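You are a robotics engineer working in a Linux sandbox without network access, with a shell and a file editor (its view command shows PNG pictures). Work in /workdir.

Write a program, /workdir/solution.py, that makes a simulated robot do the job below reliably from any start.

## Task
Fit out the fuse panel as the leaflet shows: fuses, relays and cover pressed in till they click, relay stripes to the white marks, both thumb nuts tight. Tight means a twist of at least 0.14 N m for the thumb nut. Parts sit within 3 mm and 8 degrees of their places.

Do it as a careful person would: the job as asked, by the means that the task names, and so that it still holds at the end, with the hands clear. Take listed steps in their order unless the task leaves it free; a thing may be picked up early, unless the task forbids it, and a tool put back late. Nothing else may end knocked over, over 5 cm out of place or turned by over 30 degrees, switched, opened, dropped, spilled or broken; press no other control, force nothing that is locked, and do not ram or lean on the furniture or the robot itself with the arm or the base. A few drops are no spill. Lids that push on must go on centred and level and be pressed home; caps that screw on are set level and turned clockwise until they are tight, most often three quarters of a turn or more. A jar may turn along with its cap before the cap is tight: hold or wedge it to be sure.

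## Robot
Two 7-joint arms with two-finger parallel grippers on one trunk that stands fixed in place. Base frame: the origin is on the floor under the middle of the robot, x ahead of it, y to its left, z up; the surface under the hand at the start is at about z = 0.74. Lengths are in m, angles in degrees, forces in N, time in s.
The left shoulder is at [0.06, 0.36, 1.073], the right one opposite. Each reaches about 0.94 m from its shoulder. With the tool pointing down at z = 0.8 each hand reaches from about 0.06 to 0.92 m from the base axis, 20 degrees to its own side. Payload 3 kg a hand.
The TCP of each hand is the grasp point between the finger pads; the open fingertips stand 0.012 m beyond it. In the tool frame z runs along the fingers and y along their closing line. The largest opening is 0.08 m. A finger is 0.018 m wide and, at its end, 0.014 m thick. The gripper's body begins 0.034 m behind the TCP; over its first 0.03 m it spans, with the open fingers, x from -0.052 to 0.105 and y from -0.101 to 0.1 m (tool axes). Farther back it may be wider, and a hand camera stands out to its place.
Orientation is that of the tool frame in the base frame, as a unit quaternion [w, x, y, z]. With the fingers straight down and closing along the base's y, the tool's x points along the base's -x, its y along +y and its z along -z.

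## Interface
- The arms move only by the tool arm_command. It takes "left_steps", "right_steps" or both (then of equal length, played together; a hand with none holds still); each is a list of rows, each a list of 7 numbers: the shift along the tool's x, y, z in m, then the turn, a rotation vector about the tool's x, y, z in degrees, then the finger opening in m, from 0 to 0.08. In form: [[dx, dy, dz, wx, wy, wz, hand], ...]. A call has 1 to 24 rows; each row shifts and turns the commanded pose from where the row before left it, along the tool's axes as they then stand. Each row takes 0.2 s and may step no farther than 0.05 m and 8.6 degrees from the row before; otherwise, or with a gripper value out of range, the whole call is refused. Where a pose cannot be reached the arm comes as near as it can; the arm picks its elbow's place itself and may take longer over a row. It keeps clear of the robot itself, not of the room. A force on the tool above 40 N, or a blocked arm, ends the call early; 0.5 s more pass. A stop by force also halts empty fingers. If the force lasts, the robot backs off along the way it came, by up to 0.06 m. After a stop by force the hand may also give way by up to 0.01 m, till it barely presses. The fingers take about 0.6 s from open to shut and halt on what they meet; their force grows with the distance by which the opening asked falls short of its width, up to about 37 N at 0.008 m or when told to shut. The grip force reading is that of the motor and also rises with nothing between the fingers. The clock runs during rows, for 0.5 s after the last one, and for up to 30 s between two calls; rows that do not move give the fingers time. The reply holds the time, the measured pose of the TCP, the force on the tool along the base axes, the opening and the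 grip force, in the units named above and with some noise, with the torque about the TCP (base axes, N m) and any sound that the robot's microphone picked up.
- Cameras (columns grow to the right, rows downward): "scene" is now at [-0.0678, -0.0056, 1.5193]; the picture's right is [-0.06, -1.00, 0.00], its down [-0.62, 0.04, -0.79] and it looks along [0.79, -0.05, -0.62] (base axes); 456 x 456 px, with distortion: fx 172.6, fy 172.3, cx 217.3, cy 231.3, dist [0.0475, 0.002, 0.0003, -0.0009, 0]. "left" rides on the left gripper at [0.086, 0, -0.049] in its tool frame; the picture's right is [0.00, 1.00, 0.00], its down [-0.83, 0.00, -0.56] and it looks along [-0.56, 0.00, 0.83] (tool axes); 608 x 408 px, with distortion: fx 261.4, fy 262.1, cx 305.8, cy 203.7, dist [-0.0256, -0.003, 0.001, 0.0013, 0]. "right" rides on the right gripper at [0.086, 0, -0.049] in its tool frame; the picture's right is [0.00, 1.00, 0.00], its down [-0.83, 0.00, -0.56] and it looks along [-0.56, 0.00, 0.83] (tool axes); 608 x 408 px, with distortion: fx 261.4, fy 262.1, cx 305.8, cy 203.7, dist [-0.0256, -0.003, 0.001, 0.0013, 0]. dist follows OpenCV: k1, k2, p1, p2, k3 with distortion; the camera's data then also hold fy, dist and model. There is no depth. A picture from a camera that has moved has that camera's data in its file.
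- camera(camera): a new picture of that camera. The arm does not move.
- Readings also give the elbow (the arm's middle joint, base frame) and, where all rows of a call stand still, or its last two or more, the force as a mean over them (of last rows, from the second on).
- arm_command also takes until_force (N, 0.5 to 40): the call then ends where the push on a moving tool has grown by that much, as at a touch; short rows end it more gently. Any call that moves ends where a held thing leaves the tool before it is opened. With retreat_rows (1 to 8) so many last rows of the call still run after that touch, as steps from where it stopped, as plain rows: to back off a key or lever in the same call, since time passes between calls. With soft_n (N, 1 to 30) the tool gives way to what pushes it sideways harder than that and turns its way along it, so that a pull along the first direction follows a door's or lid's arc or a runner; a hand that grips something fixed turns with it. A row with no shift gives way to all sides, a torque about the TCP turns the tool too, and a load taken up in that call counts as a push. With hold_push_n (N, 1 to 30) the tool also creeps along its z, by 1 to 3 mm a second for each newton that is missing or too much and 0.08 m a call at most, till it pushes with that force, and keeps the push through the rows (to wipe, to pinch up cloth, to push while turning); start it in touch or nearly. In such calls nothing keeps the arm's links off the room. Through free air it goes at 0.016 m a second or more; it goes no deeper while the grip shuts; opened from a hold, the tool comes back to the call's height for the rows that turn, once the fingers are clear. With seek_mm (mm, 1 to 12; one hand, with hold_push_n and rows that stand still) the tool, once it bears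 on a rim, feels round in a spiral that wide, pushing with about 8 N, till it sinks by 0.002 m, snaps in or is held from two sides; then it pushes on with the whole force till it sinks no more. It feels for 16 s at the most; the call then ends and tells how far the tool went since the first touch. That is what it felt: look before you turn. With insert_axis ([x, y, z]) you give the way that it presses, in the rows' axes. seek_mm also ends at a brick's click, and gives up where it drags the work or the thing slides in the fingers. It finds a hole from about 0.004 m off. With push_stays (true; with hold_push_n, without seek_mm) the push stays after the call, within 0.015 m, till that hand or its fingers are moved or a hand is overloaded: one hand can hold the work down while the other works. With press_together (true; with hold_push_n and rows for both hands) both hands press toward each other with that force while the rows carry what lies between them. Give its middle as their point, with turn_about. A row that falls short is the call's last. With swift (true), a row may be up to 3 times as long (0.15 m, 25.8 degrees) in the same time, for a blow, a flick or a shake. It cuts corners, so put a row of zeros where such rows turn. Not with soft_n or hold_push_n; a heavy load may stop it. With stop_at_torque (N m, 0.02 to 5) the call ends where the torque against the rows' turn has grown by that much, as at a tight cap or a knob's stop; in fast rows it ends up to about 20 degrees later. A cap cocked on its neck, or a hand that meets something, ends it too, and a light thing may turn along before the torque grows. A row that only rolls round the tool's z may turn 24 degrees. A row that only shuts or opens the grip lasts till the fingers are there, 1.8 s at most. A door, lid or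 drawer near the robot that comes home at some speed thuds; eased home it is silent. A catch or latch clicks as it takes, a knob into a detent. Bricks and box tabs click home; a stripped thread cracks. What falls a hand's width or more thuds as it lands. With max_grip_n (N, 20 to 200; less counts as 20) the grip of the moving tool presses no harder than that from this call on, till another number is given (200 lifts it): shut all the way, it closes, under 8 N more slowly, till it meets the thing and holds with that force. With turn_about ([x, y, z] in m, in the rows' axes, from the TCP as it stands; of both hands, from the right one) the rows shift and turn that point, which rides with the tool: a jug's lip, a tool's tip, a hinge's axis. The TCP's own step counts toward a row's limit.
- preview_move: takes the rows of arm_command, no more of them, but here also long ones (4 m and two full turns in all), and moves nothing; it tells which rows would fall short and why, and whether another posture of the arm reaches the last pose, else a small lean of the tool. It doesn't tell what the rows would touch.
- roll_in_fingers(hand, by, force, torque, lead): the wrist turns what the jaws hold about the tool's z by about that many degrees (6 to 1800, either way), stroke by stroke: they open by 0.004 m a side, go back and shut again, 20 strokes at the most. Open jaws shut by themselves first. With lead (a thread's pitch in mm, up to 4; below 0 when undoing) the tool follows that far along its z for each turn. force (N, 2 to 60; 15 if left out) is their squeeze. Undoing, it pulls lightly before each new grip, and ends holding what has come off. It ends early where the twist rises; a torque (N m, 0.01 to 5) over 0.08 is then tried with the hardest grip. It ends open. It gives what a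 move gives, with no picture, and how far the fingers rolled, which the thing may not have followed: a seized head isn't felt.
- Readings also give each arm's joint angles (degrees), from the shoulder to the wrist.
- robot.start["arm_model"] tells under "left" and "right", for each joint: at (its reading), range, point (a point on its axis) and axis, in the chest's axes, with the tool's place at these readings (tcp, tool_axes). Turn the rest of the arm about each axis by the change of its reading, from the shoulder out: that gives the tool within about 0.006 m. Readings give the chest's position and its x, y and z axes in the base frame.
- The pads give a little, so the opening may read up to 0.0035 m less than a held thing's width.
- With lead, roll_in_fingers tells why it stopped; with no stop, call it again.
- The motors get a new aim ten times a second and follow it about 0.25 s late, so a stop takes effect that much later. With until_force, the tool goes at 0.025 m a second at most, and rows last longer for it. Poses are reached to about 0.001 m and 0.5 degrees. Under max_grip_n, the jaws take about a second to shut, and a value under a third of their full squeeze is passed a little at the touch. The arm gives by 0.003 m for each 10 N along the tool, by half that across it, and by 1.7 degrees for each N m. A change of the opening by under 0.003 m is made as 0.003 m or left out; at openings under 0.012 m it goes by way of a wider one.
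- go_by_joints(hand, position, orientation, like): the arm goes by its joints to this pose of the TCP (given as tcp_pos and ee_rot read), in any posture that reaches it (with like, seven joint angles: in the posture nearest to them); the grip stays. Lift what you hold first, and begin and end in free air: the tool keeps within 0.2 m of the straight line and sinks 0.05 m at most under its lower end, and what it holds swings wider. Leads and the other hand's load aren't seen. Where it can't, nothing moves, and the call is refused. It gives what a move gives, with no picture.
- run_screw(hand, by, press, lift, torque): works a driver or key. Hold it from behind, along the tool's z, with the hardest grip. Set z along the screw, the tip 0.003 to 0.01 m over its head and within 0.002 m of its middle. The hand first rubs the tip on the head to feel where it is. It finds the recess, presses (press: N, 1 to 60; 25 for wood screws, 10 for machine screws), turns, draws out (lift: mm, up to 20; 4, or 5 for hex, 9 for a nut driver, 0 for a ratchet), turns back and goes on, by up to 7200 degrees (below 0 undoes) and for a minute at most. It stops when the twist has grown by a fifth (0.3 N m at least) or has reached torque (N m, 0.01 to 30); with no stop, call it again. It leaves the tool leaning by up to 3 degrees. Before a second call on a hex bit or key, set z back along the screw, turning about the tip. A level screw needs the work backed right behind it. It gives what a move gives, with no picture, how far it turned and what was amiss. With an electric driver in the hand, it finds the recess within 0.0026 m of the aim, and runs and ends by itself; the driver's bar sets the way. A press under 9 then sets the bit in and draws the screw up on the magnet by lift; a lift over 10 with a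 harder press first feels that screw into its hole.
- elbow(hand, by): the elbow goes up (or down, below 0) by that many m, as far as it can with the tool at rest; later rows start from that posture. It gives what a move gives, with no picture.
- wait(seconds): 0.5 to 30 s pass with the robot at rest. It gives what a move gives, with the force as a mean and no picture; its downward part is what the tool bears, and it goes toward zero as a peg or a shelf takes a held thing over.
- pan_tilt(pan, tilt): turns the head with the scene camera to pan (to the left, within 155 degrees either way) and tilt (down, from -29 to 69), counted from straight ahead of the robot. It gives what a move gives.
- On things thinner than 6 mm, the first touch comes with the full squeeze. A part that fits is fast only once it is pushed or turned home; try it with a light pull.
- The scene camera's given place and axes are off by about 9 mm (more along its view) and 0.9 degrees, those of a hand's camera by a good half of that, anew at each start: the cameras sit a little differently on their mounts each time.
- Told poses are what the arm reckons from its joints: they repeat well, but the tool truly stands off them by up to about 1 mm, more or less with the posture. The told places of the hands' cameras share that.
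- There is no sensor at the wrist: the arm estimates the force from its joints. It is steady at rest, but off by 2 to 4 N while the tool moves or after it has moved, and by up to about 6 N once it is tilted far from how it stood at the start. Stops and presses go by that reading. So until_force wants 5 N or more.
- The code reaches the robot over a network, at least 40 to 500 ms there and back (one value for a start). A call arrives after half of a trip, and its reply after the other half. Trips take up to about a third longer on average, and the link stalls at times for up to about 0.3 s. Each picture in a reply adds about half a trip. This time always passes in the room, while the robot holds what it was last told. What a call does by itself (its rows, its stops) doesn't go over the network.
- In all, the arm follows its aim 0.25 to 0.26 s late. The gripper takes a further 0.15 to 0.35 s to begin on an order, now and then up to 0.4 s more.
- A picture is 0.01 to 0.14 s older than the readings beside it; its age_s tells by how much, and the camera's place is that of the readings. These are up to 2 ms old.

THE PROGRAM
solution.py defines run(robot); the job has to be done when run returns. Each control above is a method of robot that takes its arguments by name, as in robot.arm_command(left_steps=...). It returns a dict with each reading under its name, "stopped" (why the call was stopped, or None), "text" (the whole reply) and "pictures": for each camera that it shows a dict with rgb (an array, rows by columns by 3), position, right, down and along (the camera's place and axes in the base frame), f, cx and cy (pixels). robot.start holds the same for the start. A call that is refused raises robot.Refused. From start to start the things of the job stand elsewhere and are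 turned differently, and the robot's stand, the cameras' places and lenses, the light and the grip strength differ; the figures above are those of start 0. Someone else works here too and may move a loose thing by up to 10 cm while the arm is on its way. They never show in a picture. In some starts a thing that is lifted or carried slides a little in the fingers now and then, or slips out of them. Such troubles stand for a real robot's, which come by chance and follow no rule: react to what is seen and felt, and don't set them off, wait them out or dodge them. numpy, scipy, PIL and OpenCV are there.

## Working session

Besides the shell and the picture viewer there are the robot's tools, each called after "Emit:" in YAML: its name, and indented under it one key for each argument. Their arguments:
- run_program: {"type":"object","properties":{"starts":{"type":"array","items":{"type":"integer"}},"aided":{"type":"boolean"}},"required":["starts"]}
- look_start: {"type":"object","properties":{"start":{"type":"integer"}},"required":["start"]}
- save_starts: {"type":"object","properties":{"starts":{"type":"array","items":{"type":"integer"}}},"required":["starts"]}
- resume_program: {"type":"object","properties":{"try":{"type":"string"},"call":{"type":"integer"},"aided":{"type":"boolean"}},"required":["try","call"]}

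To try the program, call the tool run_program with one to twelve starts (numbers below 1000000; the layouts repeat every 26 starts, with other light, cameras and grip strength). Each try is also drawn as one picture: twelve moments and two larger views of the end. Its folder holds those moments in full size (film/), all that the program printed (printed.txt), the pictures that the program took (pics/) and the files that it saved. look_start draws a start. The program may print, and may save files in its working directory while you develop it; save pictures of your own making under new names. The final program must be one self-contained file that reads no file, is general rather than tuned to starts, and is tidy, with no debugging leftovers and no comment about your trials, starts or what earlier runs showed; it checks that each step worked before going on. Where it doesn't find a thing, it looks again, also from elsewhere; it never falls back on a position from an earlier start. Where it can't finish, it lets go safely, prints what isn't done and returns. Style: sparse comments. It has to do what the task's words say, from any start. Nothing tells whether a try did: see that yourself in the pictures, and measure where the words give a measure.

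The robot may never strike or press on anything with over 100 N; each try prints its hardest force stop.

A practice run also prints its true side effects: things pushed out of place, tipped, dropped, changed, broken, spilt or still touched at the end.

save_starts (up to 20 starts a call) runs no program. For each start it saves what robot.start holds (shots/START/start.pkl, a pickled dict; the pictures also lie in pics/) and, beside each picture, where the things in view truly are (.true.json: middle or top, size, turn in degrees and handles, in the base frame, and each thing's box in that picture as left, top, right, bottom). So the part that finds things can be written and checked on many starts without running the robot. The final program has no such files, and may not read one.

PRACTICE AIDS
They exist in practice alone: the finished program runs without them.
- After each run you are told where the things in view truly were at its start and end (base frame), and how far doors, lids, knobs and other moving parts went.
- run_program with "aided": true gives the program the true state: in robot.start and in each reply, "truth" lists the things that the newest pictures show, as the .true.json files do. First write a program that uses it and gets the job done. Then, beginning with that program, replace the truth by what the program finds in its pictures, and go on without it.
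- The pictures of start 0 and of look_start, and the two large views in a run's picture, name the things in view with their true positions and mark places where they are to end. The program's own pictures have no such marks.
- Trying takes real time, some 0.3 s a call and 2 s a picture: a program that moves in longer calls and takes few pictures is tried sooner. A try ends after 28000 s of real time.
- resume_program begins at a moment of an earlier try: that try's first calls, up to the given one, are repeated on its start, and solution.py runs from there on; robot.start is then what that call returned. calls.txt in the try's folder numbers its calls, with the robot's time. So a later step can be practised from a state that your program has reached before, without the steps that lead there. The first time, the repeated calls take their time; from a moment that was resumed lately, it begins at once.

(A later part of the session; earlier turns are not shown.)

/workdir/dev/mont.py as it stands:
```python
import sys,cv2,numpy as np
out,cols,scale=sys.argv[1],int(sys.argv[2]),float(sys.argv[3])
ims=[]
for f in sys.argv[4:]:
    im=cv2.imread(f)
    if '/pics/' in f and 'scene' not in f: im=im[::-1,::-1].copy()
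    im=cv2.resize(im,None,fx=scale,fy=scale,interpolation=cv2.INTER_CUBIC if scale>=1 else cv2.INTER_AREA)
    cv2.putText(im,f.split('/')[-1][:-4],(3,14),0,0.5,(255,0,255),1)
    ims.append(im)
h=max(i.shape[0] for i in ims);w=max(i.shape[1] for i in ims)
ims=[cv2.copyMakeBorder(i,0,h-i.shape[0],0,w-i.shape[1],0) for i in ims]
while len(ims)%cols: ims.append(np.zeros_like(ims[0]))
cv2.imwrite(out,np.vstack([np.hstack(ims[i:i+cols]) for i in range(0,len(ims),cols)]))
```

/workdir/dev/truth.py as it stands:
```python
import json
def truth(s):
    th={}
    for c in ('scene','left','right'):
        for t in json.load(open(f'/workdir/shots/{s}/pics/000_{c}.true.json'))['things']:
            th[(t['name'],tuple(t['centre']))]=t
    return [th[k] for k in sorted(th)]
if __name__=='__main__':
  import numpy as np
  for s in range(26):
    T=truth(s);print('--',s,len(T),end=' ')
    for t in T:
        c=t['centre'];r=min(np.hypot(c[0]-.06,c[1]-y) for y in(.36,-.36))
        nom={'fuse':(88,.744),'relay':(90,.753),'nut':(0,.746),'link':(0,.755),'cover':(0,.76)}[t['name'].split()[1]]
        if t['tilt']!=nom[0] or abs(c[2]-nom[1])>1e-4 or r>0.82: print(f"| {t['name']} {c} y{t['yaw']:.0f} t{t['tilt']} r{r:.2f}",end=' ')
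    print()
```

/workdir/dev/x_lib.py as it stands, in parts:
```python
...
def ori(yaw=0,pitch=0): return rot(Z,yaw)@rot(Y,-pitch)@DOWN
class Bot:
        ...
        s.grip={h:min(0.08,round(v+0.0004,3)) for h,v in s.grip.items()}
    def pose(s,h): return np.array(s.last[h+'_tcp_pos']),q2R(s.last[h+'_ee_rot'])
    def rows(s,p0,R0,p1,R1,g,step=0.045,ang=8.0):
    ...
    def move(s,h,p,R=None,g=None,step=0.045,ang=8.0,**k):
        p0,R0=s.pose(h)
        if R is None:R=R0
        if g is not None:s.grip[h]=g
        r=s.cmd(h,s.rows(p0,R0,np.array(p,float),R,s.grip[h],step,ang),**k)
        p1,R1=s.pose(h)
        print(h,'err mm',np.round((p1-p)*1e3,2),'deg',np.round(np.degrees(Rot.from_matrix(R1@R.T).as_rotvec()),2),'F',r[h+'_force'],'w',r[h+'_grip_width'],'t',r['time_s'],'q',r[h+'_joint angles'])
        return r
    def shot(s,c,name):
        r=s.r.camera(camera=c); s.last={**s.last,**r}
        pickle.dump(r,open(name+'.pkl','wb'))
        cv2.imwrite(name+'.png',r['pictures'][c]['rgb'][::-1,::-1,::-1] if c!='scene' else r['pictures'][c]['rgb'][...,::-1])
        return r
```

```bash
cd /workdir; R=$(ls -d runs/*|tail -1); echo $R; cat $R/printed.txt; python3 dev/mont.py tmp/m.png 3 1.0 $R/g??.png $R/h?.png $R/s0.png
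```

```text
runs/005_start0
right err mm [0.  0.1 0. ] deg [ 0.11 -0.    0.  ] F [2.8, -1.0, -0.6] w 0.0799 t 1.1 q [4.2, -12.3, 3.5, 143.8, 1.1, 48.4, 6.9]
left err mm [-0.9  0.   0.1] deg [-0.11 -0.11  0.  ] F [-0.2, 1.1, 1.7] w 0.0799 t 2.6 q [17.0, 3.3, 3.0, 143.7, -0.2, 33.0, 20.1]
small moves
[0, 0, 0, 0, 0, 0, 0.08] 1 moved [-0.4 -0.3 -0.2] at [0.4995 0.1997 0.9003] [0.0, 0.001, 1.0, 0.0] F [-0.4, 0.9, 1.4] t 3.7
[0, 0, 0, 0, 0, 0, 0.08] 1 moved [0. 0. 0.] at [0.4995 0.1997 0.9003] [0.0, 0.001, 1.0, 0.0] F [-0.4, 1.0, 1.5] t 4.6
[0, 0, 0, 0, 0, 0, 0.08] 1 moved [0. 0. 0.] at [0.4995 0.1997 0.9003] [0.0, 0.001, 1.0, 0.0] F [-0.3, 1.0, 1.4] t 5.7
[0, 0.0005, 0, 0, 0, 0, 0.08] 1 moved [0. 0. 0.] at [0.4995 0.1997 0.9003] [0.0, 0.001, 1.0, 0.0] F [-0.3, 0.9, 1.5] t 6.7
[0, 0.0005, 0, 0, 0, 0, 0.08] 1 moved [-0.1  1.1  0. ] at [0.4996 0.2008 0.9003] [0.0, 0.001, 1.0, 0.0] F [-0.5, 0.8, 1.9] t 7.6
[0, 0.0005, 0, 0, 0, 0, 0.08] 1 moved [-0.  -0.1  0. ] at [0.4996 0.2007 0.9003] [0.0, 0.001, 1.0, 0.0] F [-0.5, 0.7, 2.0] t 8.6
[0, -0.0005, 0, 0, 0, 0, 0.08] 1 moved [0. 0. 0.] at [0.4996 0.2007 0.9003] [0.0, 0.001, 1.0, 0.0] F [-0.5, 0.8, 1.7] t 9.6
[0, -0.0005, 0, 0, 0, 0, 0.08] 1 moved [0. 0. 0.] at [0.4996 0.2007 0.9003] [0.0, 0.001, 1.0, 0.0] F [-0.6, 0.7, 1.7] t 10.5
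[0, -0.0005, 0, 0, 0, 0, 0.08] 1 moved [ 0.1 -0.9 -0.2] at [0.4995 0.1998 0.9005] [0.0, 0.001, 1.0, 0.0] F [-0.7, 0.9, 1.9] t 11.5
[0, 0.001, 0, 0, 0, 0, 0.08] 1 moved [0.1 1.2 0.3] at [0.4994 0.201  0.9002] [0.0, 0.001, 1.0, 0.0] F [-0.6, 0.9, 2.0] t 12.5
[0, 0.001, 0, 0, 0, 0, 0.08] 1 moved [-0.2  1.  -0.2] at [0.4996 0.202  0.9004] [0.0, 0.001, 1.0, 0.0] F [-0.3, 0.6, 1.8] t 13.4
[0, -0.001, 0, 0, 0, 0, 0.08] 1 moved [-0.  -1.3 -0.1] at [0.4996 0.2007 0.9005] [0.0, 0.001, 1.0, 0.0] F [-0.1, 0.3, 1.9] t 14.4
[0, -0.001, 0, 0, 0, 0, 0.08] 1 moved [ 0.1 -0.9  0.1] at [0.4995 0.1998 0.9004] [0.0, 0.001, 1.0, 0.0] F [-0.8, 0.0, 2.2] t 15.3
[0, 0.003, 0, 0, 0, 0, 0.08] 1 moved [0.  2.5 0.1] at [0.4995 0.2023 0.9003] [0.0, 0.001, 1.0, 0.0] F [-0.8, -0.4, 2.3] t 16.3
[0, 0, 0, 0, 0, 0, 0.08] 1 moved [-0.  -0.1  0. ] at [0.4995 0.2022 0.9003] [0.0, 0.001, 1.0, 0.0] F [-0.8, -0.3, 2.3] t 17.3
[0, -0.003, 0, 0, 0, 0, 0.08] 1 moved [ 0.1 -2.1  0.2] at [0.4994 0.2001 0.9001] [0.0, 0.001, 1.0, 0.0] F [0.0, 0.0, 1.5] t 18.3
[0, 0, 0, 0, 0, 0, 0.08] 1 moved [0.  0.1 0. ] at [0.4994 0.2002 0.9001] [0.0, 0.001, 1.0, 0.0] F [-0.1, 0.0, 1.7] t 19.3
[0, 0.02, 0, 0, 0, 0, 0.08] 1 moved [-0.06 19.2  -0.4 ] at [0.4995 0.2194 0.9005] [0.0, 0.001, 1.0, 0.0] F [1.8, 0.6, 0.3] t 20.2
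[0, 0, 0, 0, 0, 0, 0.08] 1 moved [ 0.2 -0.1  0.1] at [0.4993 0.2193 0.9004] [0.0, 0.001, 1.0, 0.0] F [1.6, 0.7, 0.2] t 21.2
[0, 0, 0, 0, 0, 0, 0.08] 1 moved [0. 0. 0.] at [0.4993 0.2193 0.9004] [0.0, 0.001, 1.0, 0.0] F [1.6, 0.5, 0.2] t 22.2
[0, -0.02, 0, 0, 0, 0, 0.08] 1 moved [  0.26 -19.4    0.6 ] at [0.499  0.1999 0.8998] [-0.001, 0.0, 1.0, 0.001] F [2.8, -1.3, 0.9] t 23.2
[0, 0, 0, 0, 0, 0, 0.08] 1 moved [-0.3  0.1 -0.4] at [0.4993 0.2    0.9002] [0.0, 0.001, 1.0, 0.0] F [3.1, -1.3, 0.8] t 24.1
[0, 0, 0, 0, 0, 0, 0.08] 1 moved [0. 0. 0.] at [0.4993 0.2    0.9002] [0.0, 0.001, 1.0, 0.0] F [3.0, -1.2, 0.6] t 25.1
[0.001, 0, 0, 0, 0, 0, 0.08] 1 moved [0. 0. 0.] at [0.4993 0.2    0.9002] [0.0, 0.001, 1.0, 0.0] F [2.9, -1.1, 0.7] t 26.1
[0.001, 0, 0, 0, 0, 0, 0.08] 1 moved [ 1.5 -0.1 -0.1] at [0.4978 0.1999 0.9003] [0.0, 0.001, 1.0, 0.0] F [3.5, -1.2, 1.0] t 27.0
[-0.001, 0, 0, 0, 0, 0, 0.08] 1 moved [-0.9  0.   0.2] at [0.4987 0.1999 0.9001] [0.0, 0.001, 1.0, 0.0] F [3.5, -1.3, 0.8] t 28.0
[-0.001, 0, 0, 0, 0, 0, 0.08] 1 moved [-0.9  0.   0. ] at [0.4996 0.1999 0.9001] [0.0, 0.001, 1.0, 0.0] F [3.7, -1.2, 0.4] t 29.0
[0.02, 0, 0, 0, 0, 0, 0.08] 1 moved [19.8  -0.64  0.  ] at [0.4798 0.1993 0.9001] [0.001, 0.001, 1.0, 0.0] F [4.4, -1.4, 0.5] t 30.0
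[0, 0, 0, 0, 0, 0, 0.08] 1 moved [-0.1  0.   0. ] at [0.4799 0.1993 0.9001] [0.0, 0.001, 1.0, 0.0] F [4.3, -1.3, 0.7] t 30.9
[-0.02, 0, 0, 0, 0, 0, 0.08] 1 moved [-20.     0.54   0.7 ] at [0.4999 0.1998 0.8994] [-0.001, 0.0, 1.0, 0.0] F [2.3, -0.6, 1.7] t 31.9
[0, 0, 0, 0, 0, 0, 0.08] 1 moved [ 0.1 -0.1 -0.8] at [0.4998 0.1997 0.9002] [0.0, 0.001, 1.0, 0.0] F [2.7, -0.5, 1.6] t 32.9
[0, 0, 0.001, 0, 0, 0, 0.08] 1 moved [ 0.1 -0.   1.1] at [0.4997 0.1997 0.8991] [0.0, 0.001, 1.0, 0.0] F [2.6, -0.5, 1.7] t 33.9
[0, 0, 0.001, 0, 0, 0, 0.08] 1 moved [ 0.1 -0.   0.9] at [0.4996 0.1997 0.8982] [0.0, 0.001, 1.0, 0.0] F [2.4, -0.8, 1.5] t 34.8
[0, 0, -0.001, 0, 0, 0, 0.08] 1 moved [-0.2  0.1 -1.1] at [0.4998 0.1998 0.8993] [0.0, 0.001, 1.0, 0.0] F [2.5, -0.6, 1.2] t 35.8
[0, 0, -0.001, 0, 0, 0, 0.08] 1 moved [ 0.1 -0.  -0.8] at [0.4997 0.1998 0.9001] [0.0, 0.001, 1.0, 0.0] F [2.5, -0.5, 1.0] t 36.7
[0, 0, 0.02, 0, 0, 0, 0.08] 1 moved [-0.4 -0.3 19.5] at [0.5001 0.1995 0.8806] [0.0, 0.001, 1.0, 0.0] F [-0.3, -0.3, 0.2] t 37.7
[0, 0, 0, 0, 0, 0, 0.08] 1 moved [0.1 0.1 0.6] at [0.5    0.1996 0.88  ] [0.0, 0.001, 1.0, 0.0] F [-0.2, 0.0, -0.1] t 38.6
[0, 0, -0.02, 0, 0, 0, 0.08] 1 moved [  0.2  -0.  -20.3] at [0.4998 0.1996 0.9003] [0.0, 0.001, 1.0, 0.0] F [0.5, 0.0, 0.7] t 39.6
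[0, 0, 0, 0, 0, 0, 0.08] 1 moved [-0.1 -0.1  0. ] at [0.4999 0.1995 0.9003] [0.0, 0.001, 1.0, 0.0] F [0.3, -0.1, 0.8] t 40.6
real 25.384544610977173
[0, 0, 0, 0, 0, 0, 0.08] 3 moved [0. 0. 0.] at [0.4999 0.1995 0.9003] [0.0, 0.001, 1.0, 0.0] F [0.4, -0.2, 0.8] t 41.9
0.0799 0.0
[0, 0, 0, 0, 0, 0, 0.05] 3 moved [0. 0. 0.] at [0.4999 0.1995 0.9003] [0.0, 0.001, 1.0, 0.0] F [0.4, 0.0, 0.8] t 44.1
0.0502 0.1
[0, 0, 0, 0, 0, 0, 0.03] 3 moved [0. 0. 0.] at [0.4999 0.1995 0.9003] [0.0, 0.001, 1.0, 0.0] F [0.2, -0.1, 0.8] t 46.3
0.03 0.0
[0, 0, 0, 0, 0, 0, 0.009] 3 moved [0. 0. 0.] at [0.4999 0.1995 0.9003] [0.0, 0.001, 1.0, 0.0] F [0.4, -0.3, 0.8] t 48.7
0.0099 0.1
[0, 0, 0, 0, 0, 0, 0.0] 3 moved [0. 0. 0.] at [0.4999 0.1995 0.9003] [0.0, 0.001, 1.0, 0.0] F [0.4, -0.2, 0.8] t 50.7
0.0 28.5
real 8.990378141403198
left err mm [-0.6 -0.5 -0.9] deg [0.23 0.11 0.  ] F [1.1, -0.4, -0.5] w 0.03 t 52.6 q [25.2, 13.4, 8.9, 125.6, -3.4, 41.3, 36.4]
right err mm [ 0.2 -0.6  0.5] deg [ 0.25 -0.    0.18] F [2.3, -0.4, -0.3] w 0.0799 t 56.1 q [23.7, 9.9, -13.5, 137.6, 79.3, 58.6, -140.9]
left err mm [0.3 0.7 1.2] deg [0.   0.   0.39] F [2.0, -1.0, 1.2] w 0.03 t 58.5 q [30.0, 13.0, 3.9, 125.7, -1.4, 41.3, 80.3]
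left err mm [ 0.   0.  -0.7] deg [-0.08  0.08  0.08] F [0.6, 0.0, 0.0] w 0.03 t 61.0 q [54.4, 14.1, -20.6, 125.6, 7.7, 41.4, 118.7]
left err mm [ 0.  -0.2  0.5] deg [ 0.11 -0.04 -4.29] F [-0.4, 0.0, 1.4] w 0.03 t 64.1 q [106.1, 98.7, -100.8, 119.1, 92.5, 103.5, 118.8]
left err mm [0.1 0.3 0.4] deg [  0.12  -0.   -49.29] F [-0.3, 0.1, 1.6] w 0.03 t 65.5 q [106.1, 98.7, -100.8, 119.2, 92.4, 103.5, 118.8]
left err mm [-0.3  0.9 -0.2] deg [ 0.16 -0.   -0.16] F [1.6, -0.7, 1.0] w 0.03 t 67.8 q [108.4, 79.0, -92.0, 119.5, 79.4, 86.3, 78.8]
left err mm [ 0.4 -0.4 -0.4] deg [ 0.   -0.11  0.  ] F [0.3, -1.2, 1.4] w 0.03 t 71.0 q [108.4, 73.4, -89.6, 119.5, 75.7, 81.5, -10.0]
real 16.434909105300903
```

View /workdir/tmp/m.png

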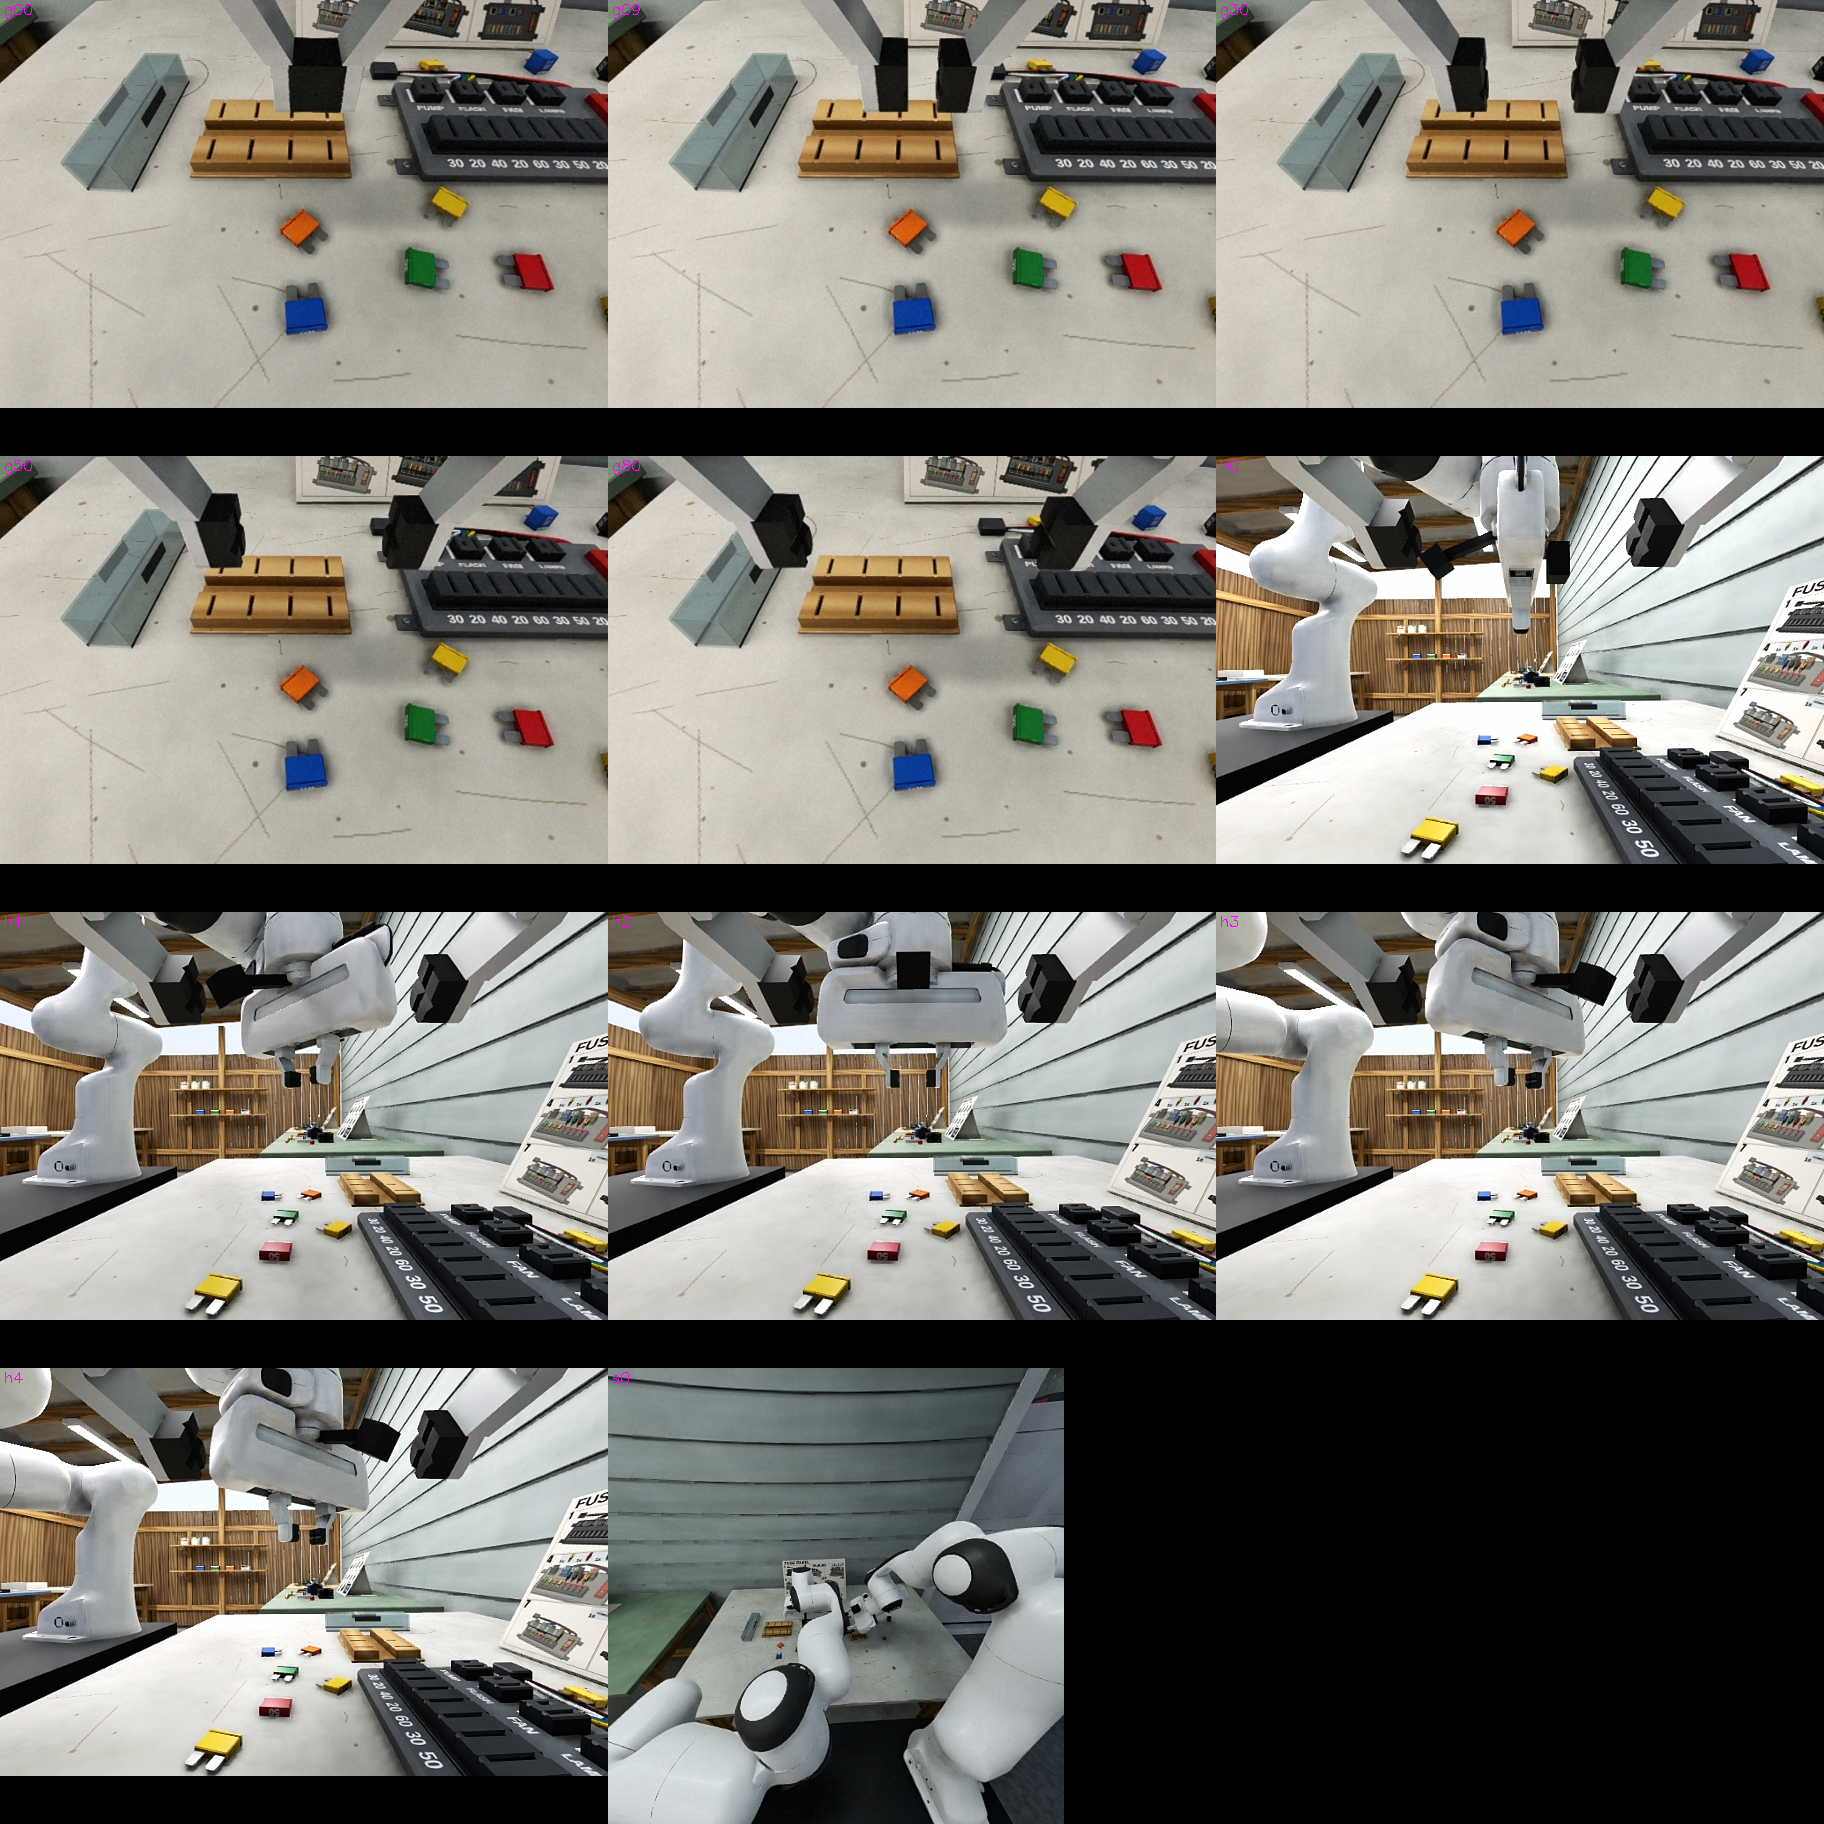

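```bash
cd /workdir
python3 - <<'E'
import re
s=open('/workdir/dev/x_lib.py').read()
s=s.replace("    def pose(s,h)","        s.c={h:s.pose(h) for h in('left','right')}\n    def pose(s,h)")
s=s.replace("        p0,R0=s.pose(h)\n        if R is None","        p0,R0=s.c[h]\n        if R is None")
s=s.replace("        p1,R1=s.pose(h)\n        print","        p1,R1=s.pose(h)\n        s.c[h]=(p1,R1) if r['stopped'] else (np.array(p,float),R)\n        print")
s=s.replace("    def shot(","""    def look(s,h,target,dist,yaw,pitch,name):
        R=ori(yaw,pitch); along=R@np.array([-0.5632,0,0.8263]); cam=np.array(target)-along*dist
        s.move(h,cam-R@np.array([0.086,0,-0.049]),R); return s.shot(h,name)
    def shot(""")
s=s.replace("pickle.dump(r,","pickle.dump({**s.last,**r},")
open('/workdir/dev/x_lib.py','w').write(s)
E
cat > dev/x3.py <<'E'
def run(robot):
    b=Bot(robot); t0=time.time(); print('T0',t0)
    L=[t for t in robot.start['truth']['things']] if isinstance(robot.start['truth'],dict) else robot.start['truth']
    c=np.array([0.67,-0.02,0.76]); i=0
    b.move('right',[0.45,-0.45,1.0])
    for tg,d,yaw,pi in [(c,.28,0,-20),(c,.24,0,0),(c,.22,45,-10),(c+[0,.05,0],.18,-45,-10),(c+[0,.05,0],.2,-90,-10),(c+[0,-.03,0],.2,-90,0),(c+[0,0.03,0],.22,-135,-10),(c+[0,0.03,0],.22,-170,-10),
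        (c+[.04,.05,0.01],.17,-90,-25),(c+[0.04,0.04,0.01],.17,-20,-15),(c+[-.03,.04,0.01],.165,0,-25),(c+[-.03,.04,0.01],.15,0,15),
        ([.645,.235,.75],.2,0,-25),([.645,.235,.75],.18,-90,0),([.645,.235,.75],.18,0,10),([.668,.388,.76],.22,0,-20),([.668,.388,.76],.2,-90,0),([.668,.388,.76],.2,-45,10),
        ([.78,.02,.745],.22,-45,-15),([.78,.06,.745],.2,-120,-10),([.525,.2,.745],.15,0,-20),([.525,.2,.745],.13,-45,15),([.464,.201,.745],.13,-84,15)]:
        b.look('left',tg,d,yaw,pi,f'L{i:02d}'); i+=1
    b.move('left',[0.45,0.45,1.0],ori(0,0)); i=0
    for tg,d,yaw,pi in [(c,.28,0,-20),(c,.22,-45,-10),(c+[0,-.05,0],.2,45,-10),(c+[0,-.05,0],.2,90,-10),(c+[0,-.05,0],.22,160,-10),(c+[0,-.11,0.01],.16,90,10),(c+[0,-.11,0.01],.17,0,-20),
        ([.78,-.1,.745],.22,45,-15),([.69,-.32,.75],.18,0,-25),([.69,-.32,.75],.17,90,5),([.556,-.226,.755],.16,0,-25),([.556,-.226,.755],.14,0,15),([.556,-.226,.755],.15,90,10),([.533,-.365,.745],.13,0,15),([.533,-.365,.745],.15,0,-25),
        ([.674,-.44,.753],.15,0,-25),([.674,-.44,.753],.14,67,15),([.674,-.44,.753],.14,157,15),([.674,-.44,.753],.14,-23,15),([.814,-.154,.753],.15,0,5),([.814,-.154,.753],.15,105,0)]:
        b.look('right',tg,d,yaw,pi,f'R{i:02d}'); i+=1
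    print('T1',time.time())
E
cat dev/x_lib.py dev/x3.py > solution.py
```

```text
(no output)
```

Emit:
run_program:
  starts: [0,26]
  aided: true

```text
start 0: the program ran to its end; ended at 129 s after 90 calls; force stops 1, the hardest at 50 N; side effects: none; picture: runs/006_start0/film.png
truly, at the start (base frame, m): copper link middle [0.556, -0.226, 0.755], turned 7.0 degrees; green fuse middle [0.492, 0.102, 0.744], turned -103.0 degrees; yellow fuse middle [0.795, 0.011, 0.749], turned -16.0 degrees; orange fuse middle [0.525, 0.2, 0.744], turned -134.0 degrees; yellow fuse middle [0.45, -0.047, 0.744], turned -106.0 degrees; blue fuse middle [0.464, 0.201, 0.744], turned 6.0 degrees; green fuse middle [0.53, -0.112, 0.744], turned 139.0 degrees; red fuse middle [0.491, 0.023, 0.744], turned 84.0 degrees; yellow fuse middle [0.552, 0.069, 0.744], turned 139.0 degrees; black relay middle [0.796, -0.27, 0.753], turned -111.0 degrees; blue relay middle [0.814, -0.154, 0.753], turned 15.0 degrees; black relay middle [0.674, -0.44, 0.753], turned 157.0 degrees; brown relay middle [0.879, -0.38, 0.753], turned -90.0 degrees; thumb nut middle [0.533, -0.365, 0.746], turned -87.0 degrees; thumb nut middle [0.768, -0.4, 0.746], turned 92.0 degrees; fuse cover middle [0.668, 0.388, 0.76], turned -3.0 degrees
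truly, at the end (base frame, m): copper link middle [0.556, -0.226, 0.755], turned 7.0 degrees; green fuse middle [0.492, 0.102, 0.744], turned -103.0 degrees; yellow fuse middle [0.795, 0.011, 0.749], turned -16.0 degrees; orange fuse middle [0.525, 0.2, 0.744], turned -134.0 degrees; yellow fuse middle [0.45, -0.047, 0.744], turned -106.0 degrees; blue fuse middle [0.464, 0.201, 0.744], turned 6.0 degrees; green fuse middle [0.53, -0.112, 0.744], turned 139.0 degrees; red fuse middle [0.491, 0.023, 0.744], turned 84.0 degrees; yellow fuse middle [0.552, 0.069, 0.744], turned 139.0 degrees; black relay middle [0.796, -0.27, 0.753], turned -111.0 degrees; blue relay middle [0.814, -0.154, 0.753], turned 15.0 degrees; black relay middle [0.674, -0.44, 0.753], turned 157.0 degrees; brown relay middle [0.879, -0.38, 0.753], turned -90.0 degrees; thumb nut middle [0.533, -0.365, 0.746], turned -87.0 degrees; fuse cover middle [0.668, 0.388, 0.76], turned -3.0 degrees; relay holder middle [0.695, -0.315, 0.748], turned -90.0 degrees
t 77.9 q [12.1, 38.4, 17.9, 92.6, -23.9, 57.5, -49.1]
right err mm [0.09 0.98 0.35] deg [-0.04 -0.13  0.34] F [1.3, -0.2, -0.6] w 0.0799 t 80.8 q [0.0, 36.3, 29.4, 99.7, -34.6, 45.3, -112.7]
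right err mm [ 0.4  -0.3   0.17] deg [-0.01  0.24  0.02] F [1.3, 0.0, 0.9] w 0.0799 t 84.0 q [-6.7, 35.6, 25.8, 107.8, -8.1, 37.3, -69.2]
right err mm [-0.93  0.7   0.01] deg [-0.09  0.15  0.13] F [1.5, 0.0, -0.2] w 0.0799 t 87.8 q [14.4, 48.1, 5.6, 75.1, 2.2, 76.1, 17.8]
right err mm [-12.41  -3.41  -3.57] deg [-0.24  0.68 -5.28] F [1.3, -0.8, 0.3] w 0.0799 t 90.1 q [19.6, 74.4, 6.4, 24.4, -10.6, 96.3, -17.4]
right err mm [-32.71   3.7   -1.69] deg [ 0.04  0.68 -5.64] F [3.0, -0.2, -0.8] w 0.0799 t 93.0 q [7.3, 45.1, -5.8, 82.7, 7.7, 78.1, 4.6]
right err mm [-34.3    5.88  -1.47] deg [-0.38  0.46 -5.01] F [1.8, 0.5, -0.1] w 0.0799 t 96.5 q [-10.1, 28.5, 12.1, 117.3, -2.0, 34.7, -82.6]
right err mm [-23.04  15.7   -1.05] deg [-0.36  0.68 -5.32] F [1.8, 0.0, 0.5] w 0.0799 t 100.3 q [14.2, 29.9, -0.2, 111.9, 9.1, 63.0, 13.6]
right err mm [-23.75  18.7   -0.56] deg [-0.11  0.51 -5.33] F [1.2, -1.2, -0.3] w 0.0799 t 102.7 q [36.5, 18.1, -18.2, 147.0, -13.6, 2.6, 38.5]
right err mm [-24.    18.72  -0.67] deg [-0.18  0.55 -5.32] F [2.2, 0.5, 1.0] w 0.0799 t 106.2 q [-31.8, 23.6, 42.6, 140.1, -16.9, 21.1, -60.8]
right err mm [-36.43  21.7    0.26] deg [-0.3   0.62 -5.59] F [1.2, -0.2, 0.4] w 0.0799 t 109.9 q [13.1, 16.3, -8.4, 156.5, 5.6, -6.7, 5.3]
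right err mm [-37.45  17.7   -0.08] deg [-0.33  0.57 -5.21] F [2.4, 0.0, -1.0] w 0.0799 t 112.4 q [7.0, 25.4, -6.2, 123.7, 5.9, 56.7, 1.8]
right err mm [-44.05   4.1   -0.38] deg [-0.22  0.57 -5.24] F [1.9, 0.1, -0.7] w 0.0799 t 114.3 q [-0.3, 44.3, -8.1, 88.6, 4.6, 73.1, -4.5]
right err mm [-44.86   8.43   0.24] deg [-0.44  0.26 -5.23] F [1.8, 0.4, 0.4] w 0.0799 t 117.5 q [-27.3, 27.8, 17.3, 125.2, 14.4, 24.7, -86.9]
right err mm [-44.73   6.14  -0.86] deg [-0.17  0.45 -5.59] F [0.3, -0.2, -0.1] w 0.0799 t 121.2 q [-31.8, 37.2, 24.7, 106.8, -12.4, 54.2, -152.6]
right err mm [-35.67   3.66   0.24] deg [ -0.43   0.16 -86.26] F [1.9, 0.5, -0.5] w 0.0799 t 125.3 q [-69.0, 78.1, 79.4, 112.1, -89.8, 89.4, -208.8]
right err mm [-179.58 -278.4    -8.39] deg [ -10.15   -6.56 -108.9 ] F [1.7, 0.2, -0.5] w 0.0799 t 126.7 q [-68.9, 78.0, 79.3, 112.0, -89.8, 89.4, -208.8]
right err mm [-184.21 -279.87   -8.64] deg [  1.14  20.3  144.67] F [1.8, 0.2, -0.6] w 0.0799 t 128.1 q [-68.9, 78.0, 79.3, 112.0, -89.8, 89.4, -208.8]
T1 1798656742.517148

start 26: the program ran to its end; ended at 111 s after 90 calls; force stops 1, the hardest at 45 N; side effects: none; picture: runs/006_start26/film.png
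truly, at the start (base frame, m): copper link middle [0.556, -0.226, 0.755], turned 7.0 degrees; green fuse middle [0.492, 0.102, 0.744], turned -103.0 degrees; yellow fuse middle [0.795, 0.011, 0.749], turned -16.0 degrees; orange fuse middle [0.525, 0.2, 0.744], turned -134.0 degrees; yellow fuse middle [0.45, -0.047, 0.744], turned -106.0 degrees; blue fuse middle [0.464, 0.201, 0.744], turned 6.0 degrees; green fuse middle [0.53, -0.112, 0.744], turned 139.0 degrees; red fuse middle [0.491, 0.023, 0.744], turned 84.0 degrees; yellow fuse middle [0.552, 0.069, 0.744], turned 139.0 degrees; black relay middle [0.796, -0.27, 0.753], turned -111.0 degrees; blue relay middle [0.814, -0.154, 0.753], turned 15.0 degrees; black relay middle [0.674, -0.44, 0.753], turned 157.0 degrees; brown relay middle [0.879, -0.38, 0.753], turned -90.0 degrees; thumb nut middle [0.533, -0.365, 0.746], turned -87.0 degrees; thumb nut middle [0.768, -0.4, 0.746], turned 92.0 degrees; fuse cover middle [0.668, 0.388, 0.76], turned -3.0 degrees
truly, at the end (base frame, m): copper link middle [0.556, -0.226, 0.755], turned 7.0 degrees; green fuse middle [0.492, 0.102, 0.744], turned -103.0 degrees; yellow fuse middle [0.795, 0.011, 0.749], turned -16.0 degrees; orange fuse middle [0.525, 0.2, 0.744], turned -134.0 degrees; yellow fuse middle [0.45, -0.047, 0.744], turned -106.0 degrees; blue fuse middle [0.464, 0.201, 0.744], turned 6.0 degrees; green fuse middle [0.53, -0.112, 0.744], turned 139.0 degrees; red fuse middle [0.491, 0.023, 0.744], turned 84.0 degrees; yellow fuse middle [0.552, 0.069, 0.744], turned 139.0 degrees; black relay middle [0.796, -0.27, 0.753], turned -111.0 degrees; blue relay middle [0.814, -0.154, 0.753], turned 15.0 degrees; black relay middle [0.674, -0.44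, 0.753], turned 157.0 degrees; brown relay middle [0.879, -0.38, 0.753], turned -90.0 degrees; thumb nut middle [0.533, -0.365, 0.746], turned -87.0 degrees; fuse cover middle [0.668, 0.388, 0.76], turned -3.0 degrees; relay holder middle [0.695, -0.315, 0.748], turned -90.0 degrees
q [11.8, 38.5, 18.3, 92.7, -24.2, 57.3, -48.9]
right err mm [-0.71  0.98  0.05] deg [ 0.08 -0.15  0.24] F [0.2, 0.0, 0.1] w 0.0799 t 71.1 q [-0.3, 36.4, 29.8, 99.9, -34.9, 45.1, -112.5]
right err mm [-0.3   1.1  -0.03] deg [ 0.22  0.01 -0.08] F [0.2, 0.7, 0.1] w 0.0799 t 73.9 q [-7.1, 35.7, 26.2, 108.0, -8.4, 36.8, -68.9]
right err mm [-0.63  0.2  -0.29] deg [-0.04  0.04 -0.23] F [-1.4, -0.4, 0.4] w 0.0799 t 77.0 q [14.1, 48.0, 5.9, 75.3, 2.2, 75.9, 18.1]
right err mm [-11.61  -3.11  -2.77] deg [-0.04  0.51 -5.28] F [-0.3, -0.8, -0.1] w 0.0799 t 79.0 q [19.5, 73.9, 6.6, 25.2, -10.8, 95.8, -17.3]
right err mm [-33.91   2.7   -1.29] deg [-0.1   0.46 -5.73] F [-0.6, -0.3, 0.0] w 0.0799 t 81.4 q [6.4, 44.5, -4.6, 83.4, 6.8, 77.4, 5.2]
right err mm [-34.4    6.38  -1.17] deg [-0.29  0.56 -5.41] F [0.5, -0.4, -1.4] w 0.0799 t 84.5 q [-11.3, 28.6, 13.3, 117.2, -2.8, 34.9, -81.7]
right err mm [-24.14  15.8   -0.85] deg [-0.07  0.57 -5.62] F [-0.5, -0.6, 0.6] w 0.0799 t 87.7 q [13.1, 29.7, 1.0, 112.3, 8.8, 62.6, 14.0]
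right err mm [-23.65  19.1   -0.46] deg [-0.18  0.62 -5.69] F [1.1, -1.4, 1.3] w 0.0799 t 89.7 q [35.9, 17.9, -17.9, 146.8, -15.2, 3.2, 40.3]
right err mm [-24.9   18.12  -0.17] deg [-0.17  0.39 -5.42] F [0.4, -0.6, 0.6] w 0.0799 t 92.8 q [-32.2, 23.5, 43.0, 140.3, -17.5, 20.9, -60.3]
right err mm [-37.23  21.1    0.76] deg [-0.09  0.74 -5.45] F [0.3, -0.6, 0.9] w 0.0799 t 96.0 q [12.0, 16.0, -7.8, 156.6, 4.2, -6.5, 6.0]
right err mm [-36.95  17.8   -0.08] deg [ 0.    0.57 -5.29] F [-1.3, 0.3, -0.3] w 0.0799 t 98.0 q [6.3, 25.5, -5.5, 123.5, 5.9, 56.8, 1.7]
right err mm [-44.95   4.4   -1.58] deg [ 0.    0.57 -5.29] F [-0.6, -0.8, -0.8] w 0.0799 t 99.7 q [-0.7, 44.2, -7.6, 88.7, 4.5, 73.0, -4.5]
right err mm [-45.06   7.93  -0.06] deg [-0.47  0.53 -5.35] F [0.9, 1.2, -0.1] w 0.0799 t 102.5 q [-27.6, 27.9, 17.5, 125.1, 14.0, 25.0, -86.4]
right err mm [-45.43   6.74  -0.46] deg [-0.14  0.43 -5.34] F [0.1, -0.4, 0.5] w 0.0799 t 105.7 q [-33.3, 37.6, 26.5, 106.9, -13.8, 54.5, -151.8]
right err mm [-35.97   3.56  -0.36] deg [ -0.66   0.35 -86.13] F [0.4, -1.4, 0.6] w 0.0799 t 109.3 q [-68.2, 74.9, 77.5, 112.1, -87.4, 86.7, -209.0]
right err mm [-179.28 -278.7    -8.79] deg [ -10.42   -6.41 -108.74] F [0.2, -1.7, 0.0] w 0.0799 t 110.2 q [-68.4, 76.4, 78.3, 111.8, -88.5, 88.1, -209.1]
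right err mm [-184.11 -280.07   -8.94] deg [  1.66  20.49 144.81] F [-0.2, -1.5, -0.1] w 0.0799 t 111.2 q [-68.4, 76.4, 78.3, 111.8, -88.5, 88.1, -209.1]
T1 1798656740.1912584
```

```bash
cd /workdir; ls runs; for R in $(ls -d runs/*|tail -2); do grep -E "^T[01]|stopped" $R/printed.txt; done; R=$(ls -d runs/*|tail -2|head -1); cut -c1-75 $R/printed.txt | awk '{print}' | head -0; python3 dev/mont.py tmp/m.png 4 0.8 $R/L??.png; python3 dev/mont.py tmp/m2.png 4 0.8 $R/R??.png
```

```text
002_start1
004_start0
005_start0
006_start0
006_start26
T0 1798656645.5066237
stopped stopped in row 8 (left hand): the force on the tool passed its limit at 50 N (the readings are from after the stop); the commanded pose is now the measured one
T1 1798656742.517148
T0 1798656646.4567049
stopped stopped in row 8 (left hand): the force on the tool passed its limit at 45 N (the readings are from after the stop); the commanded pose is now the measured one
T1 1798656740.1912584
```

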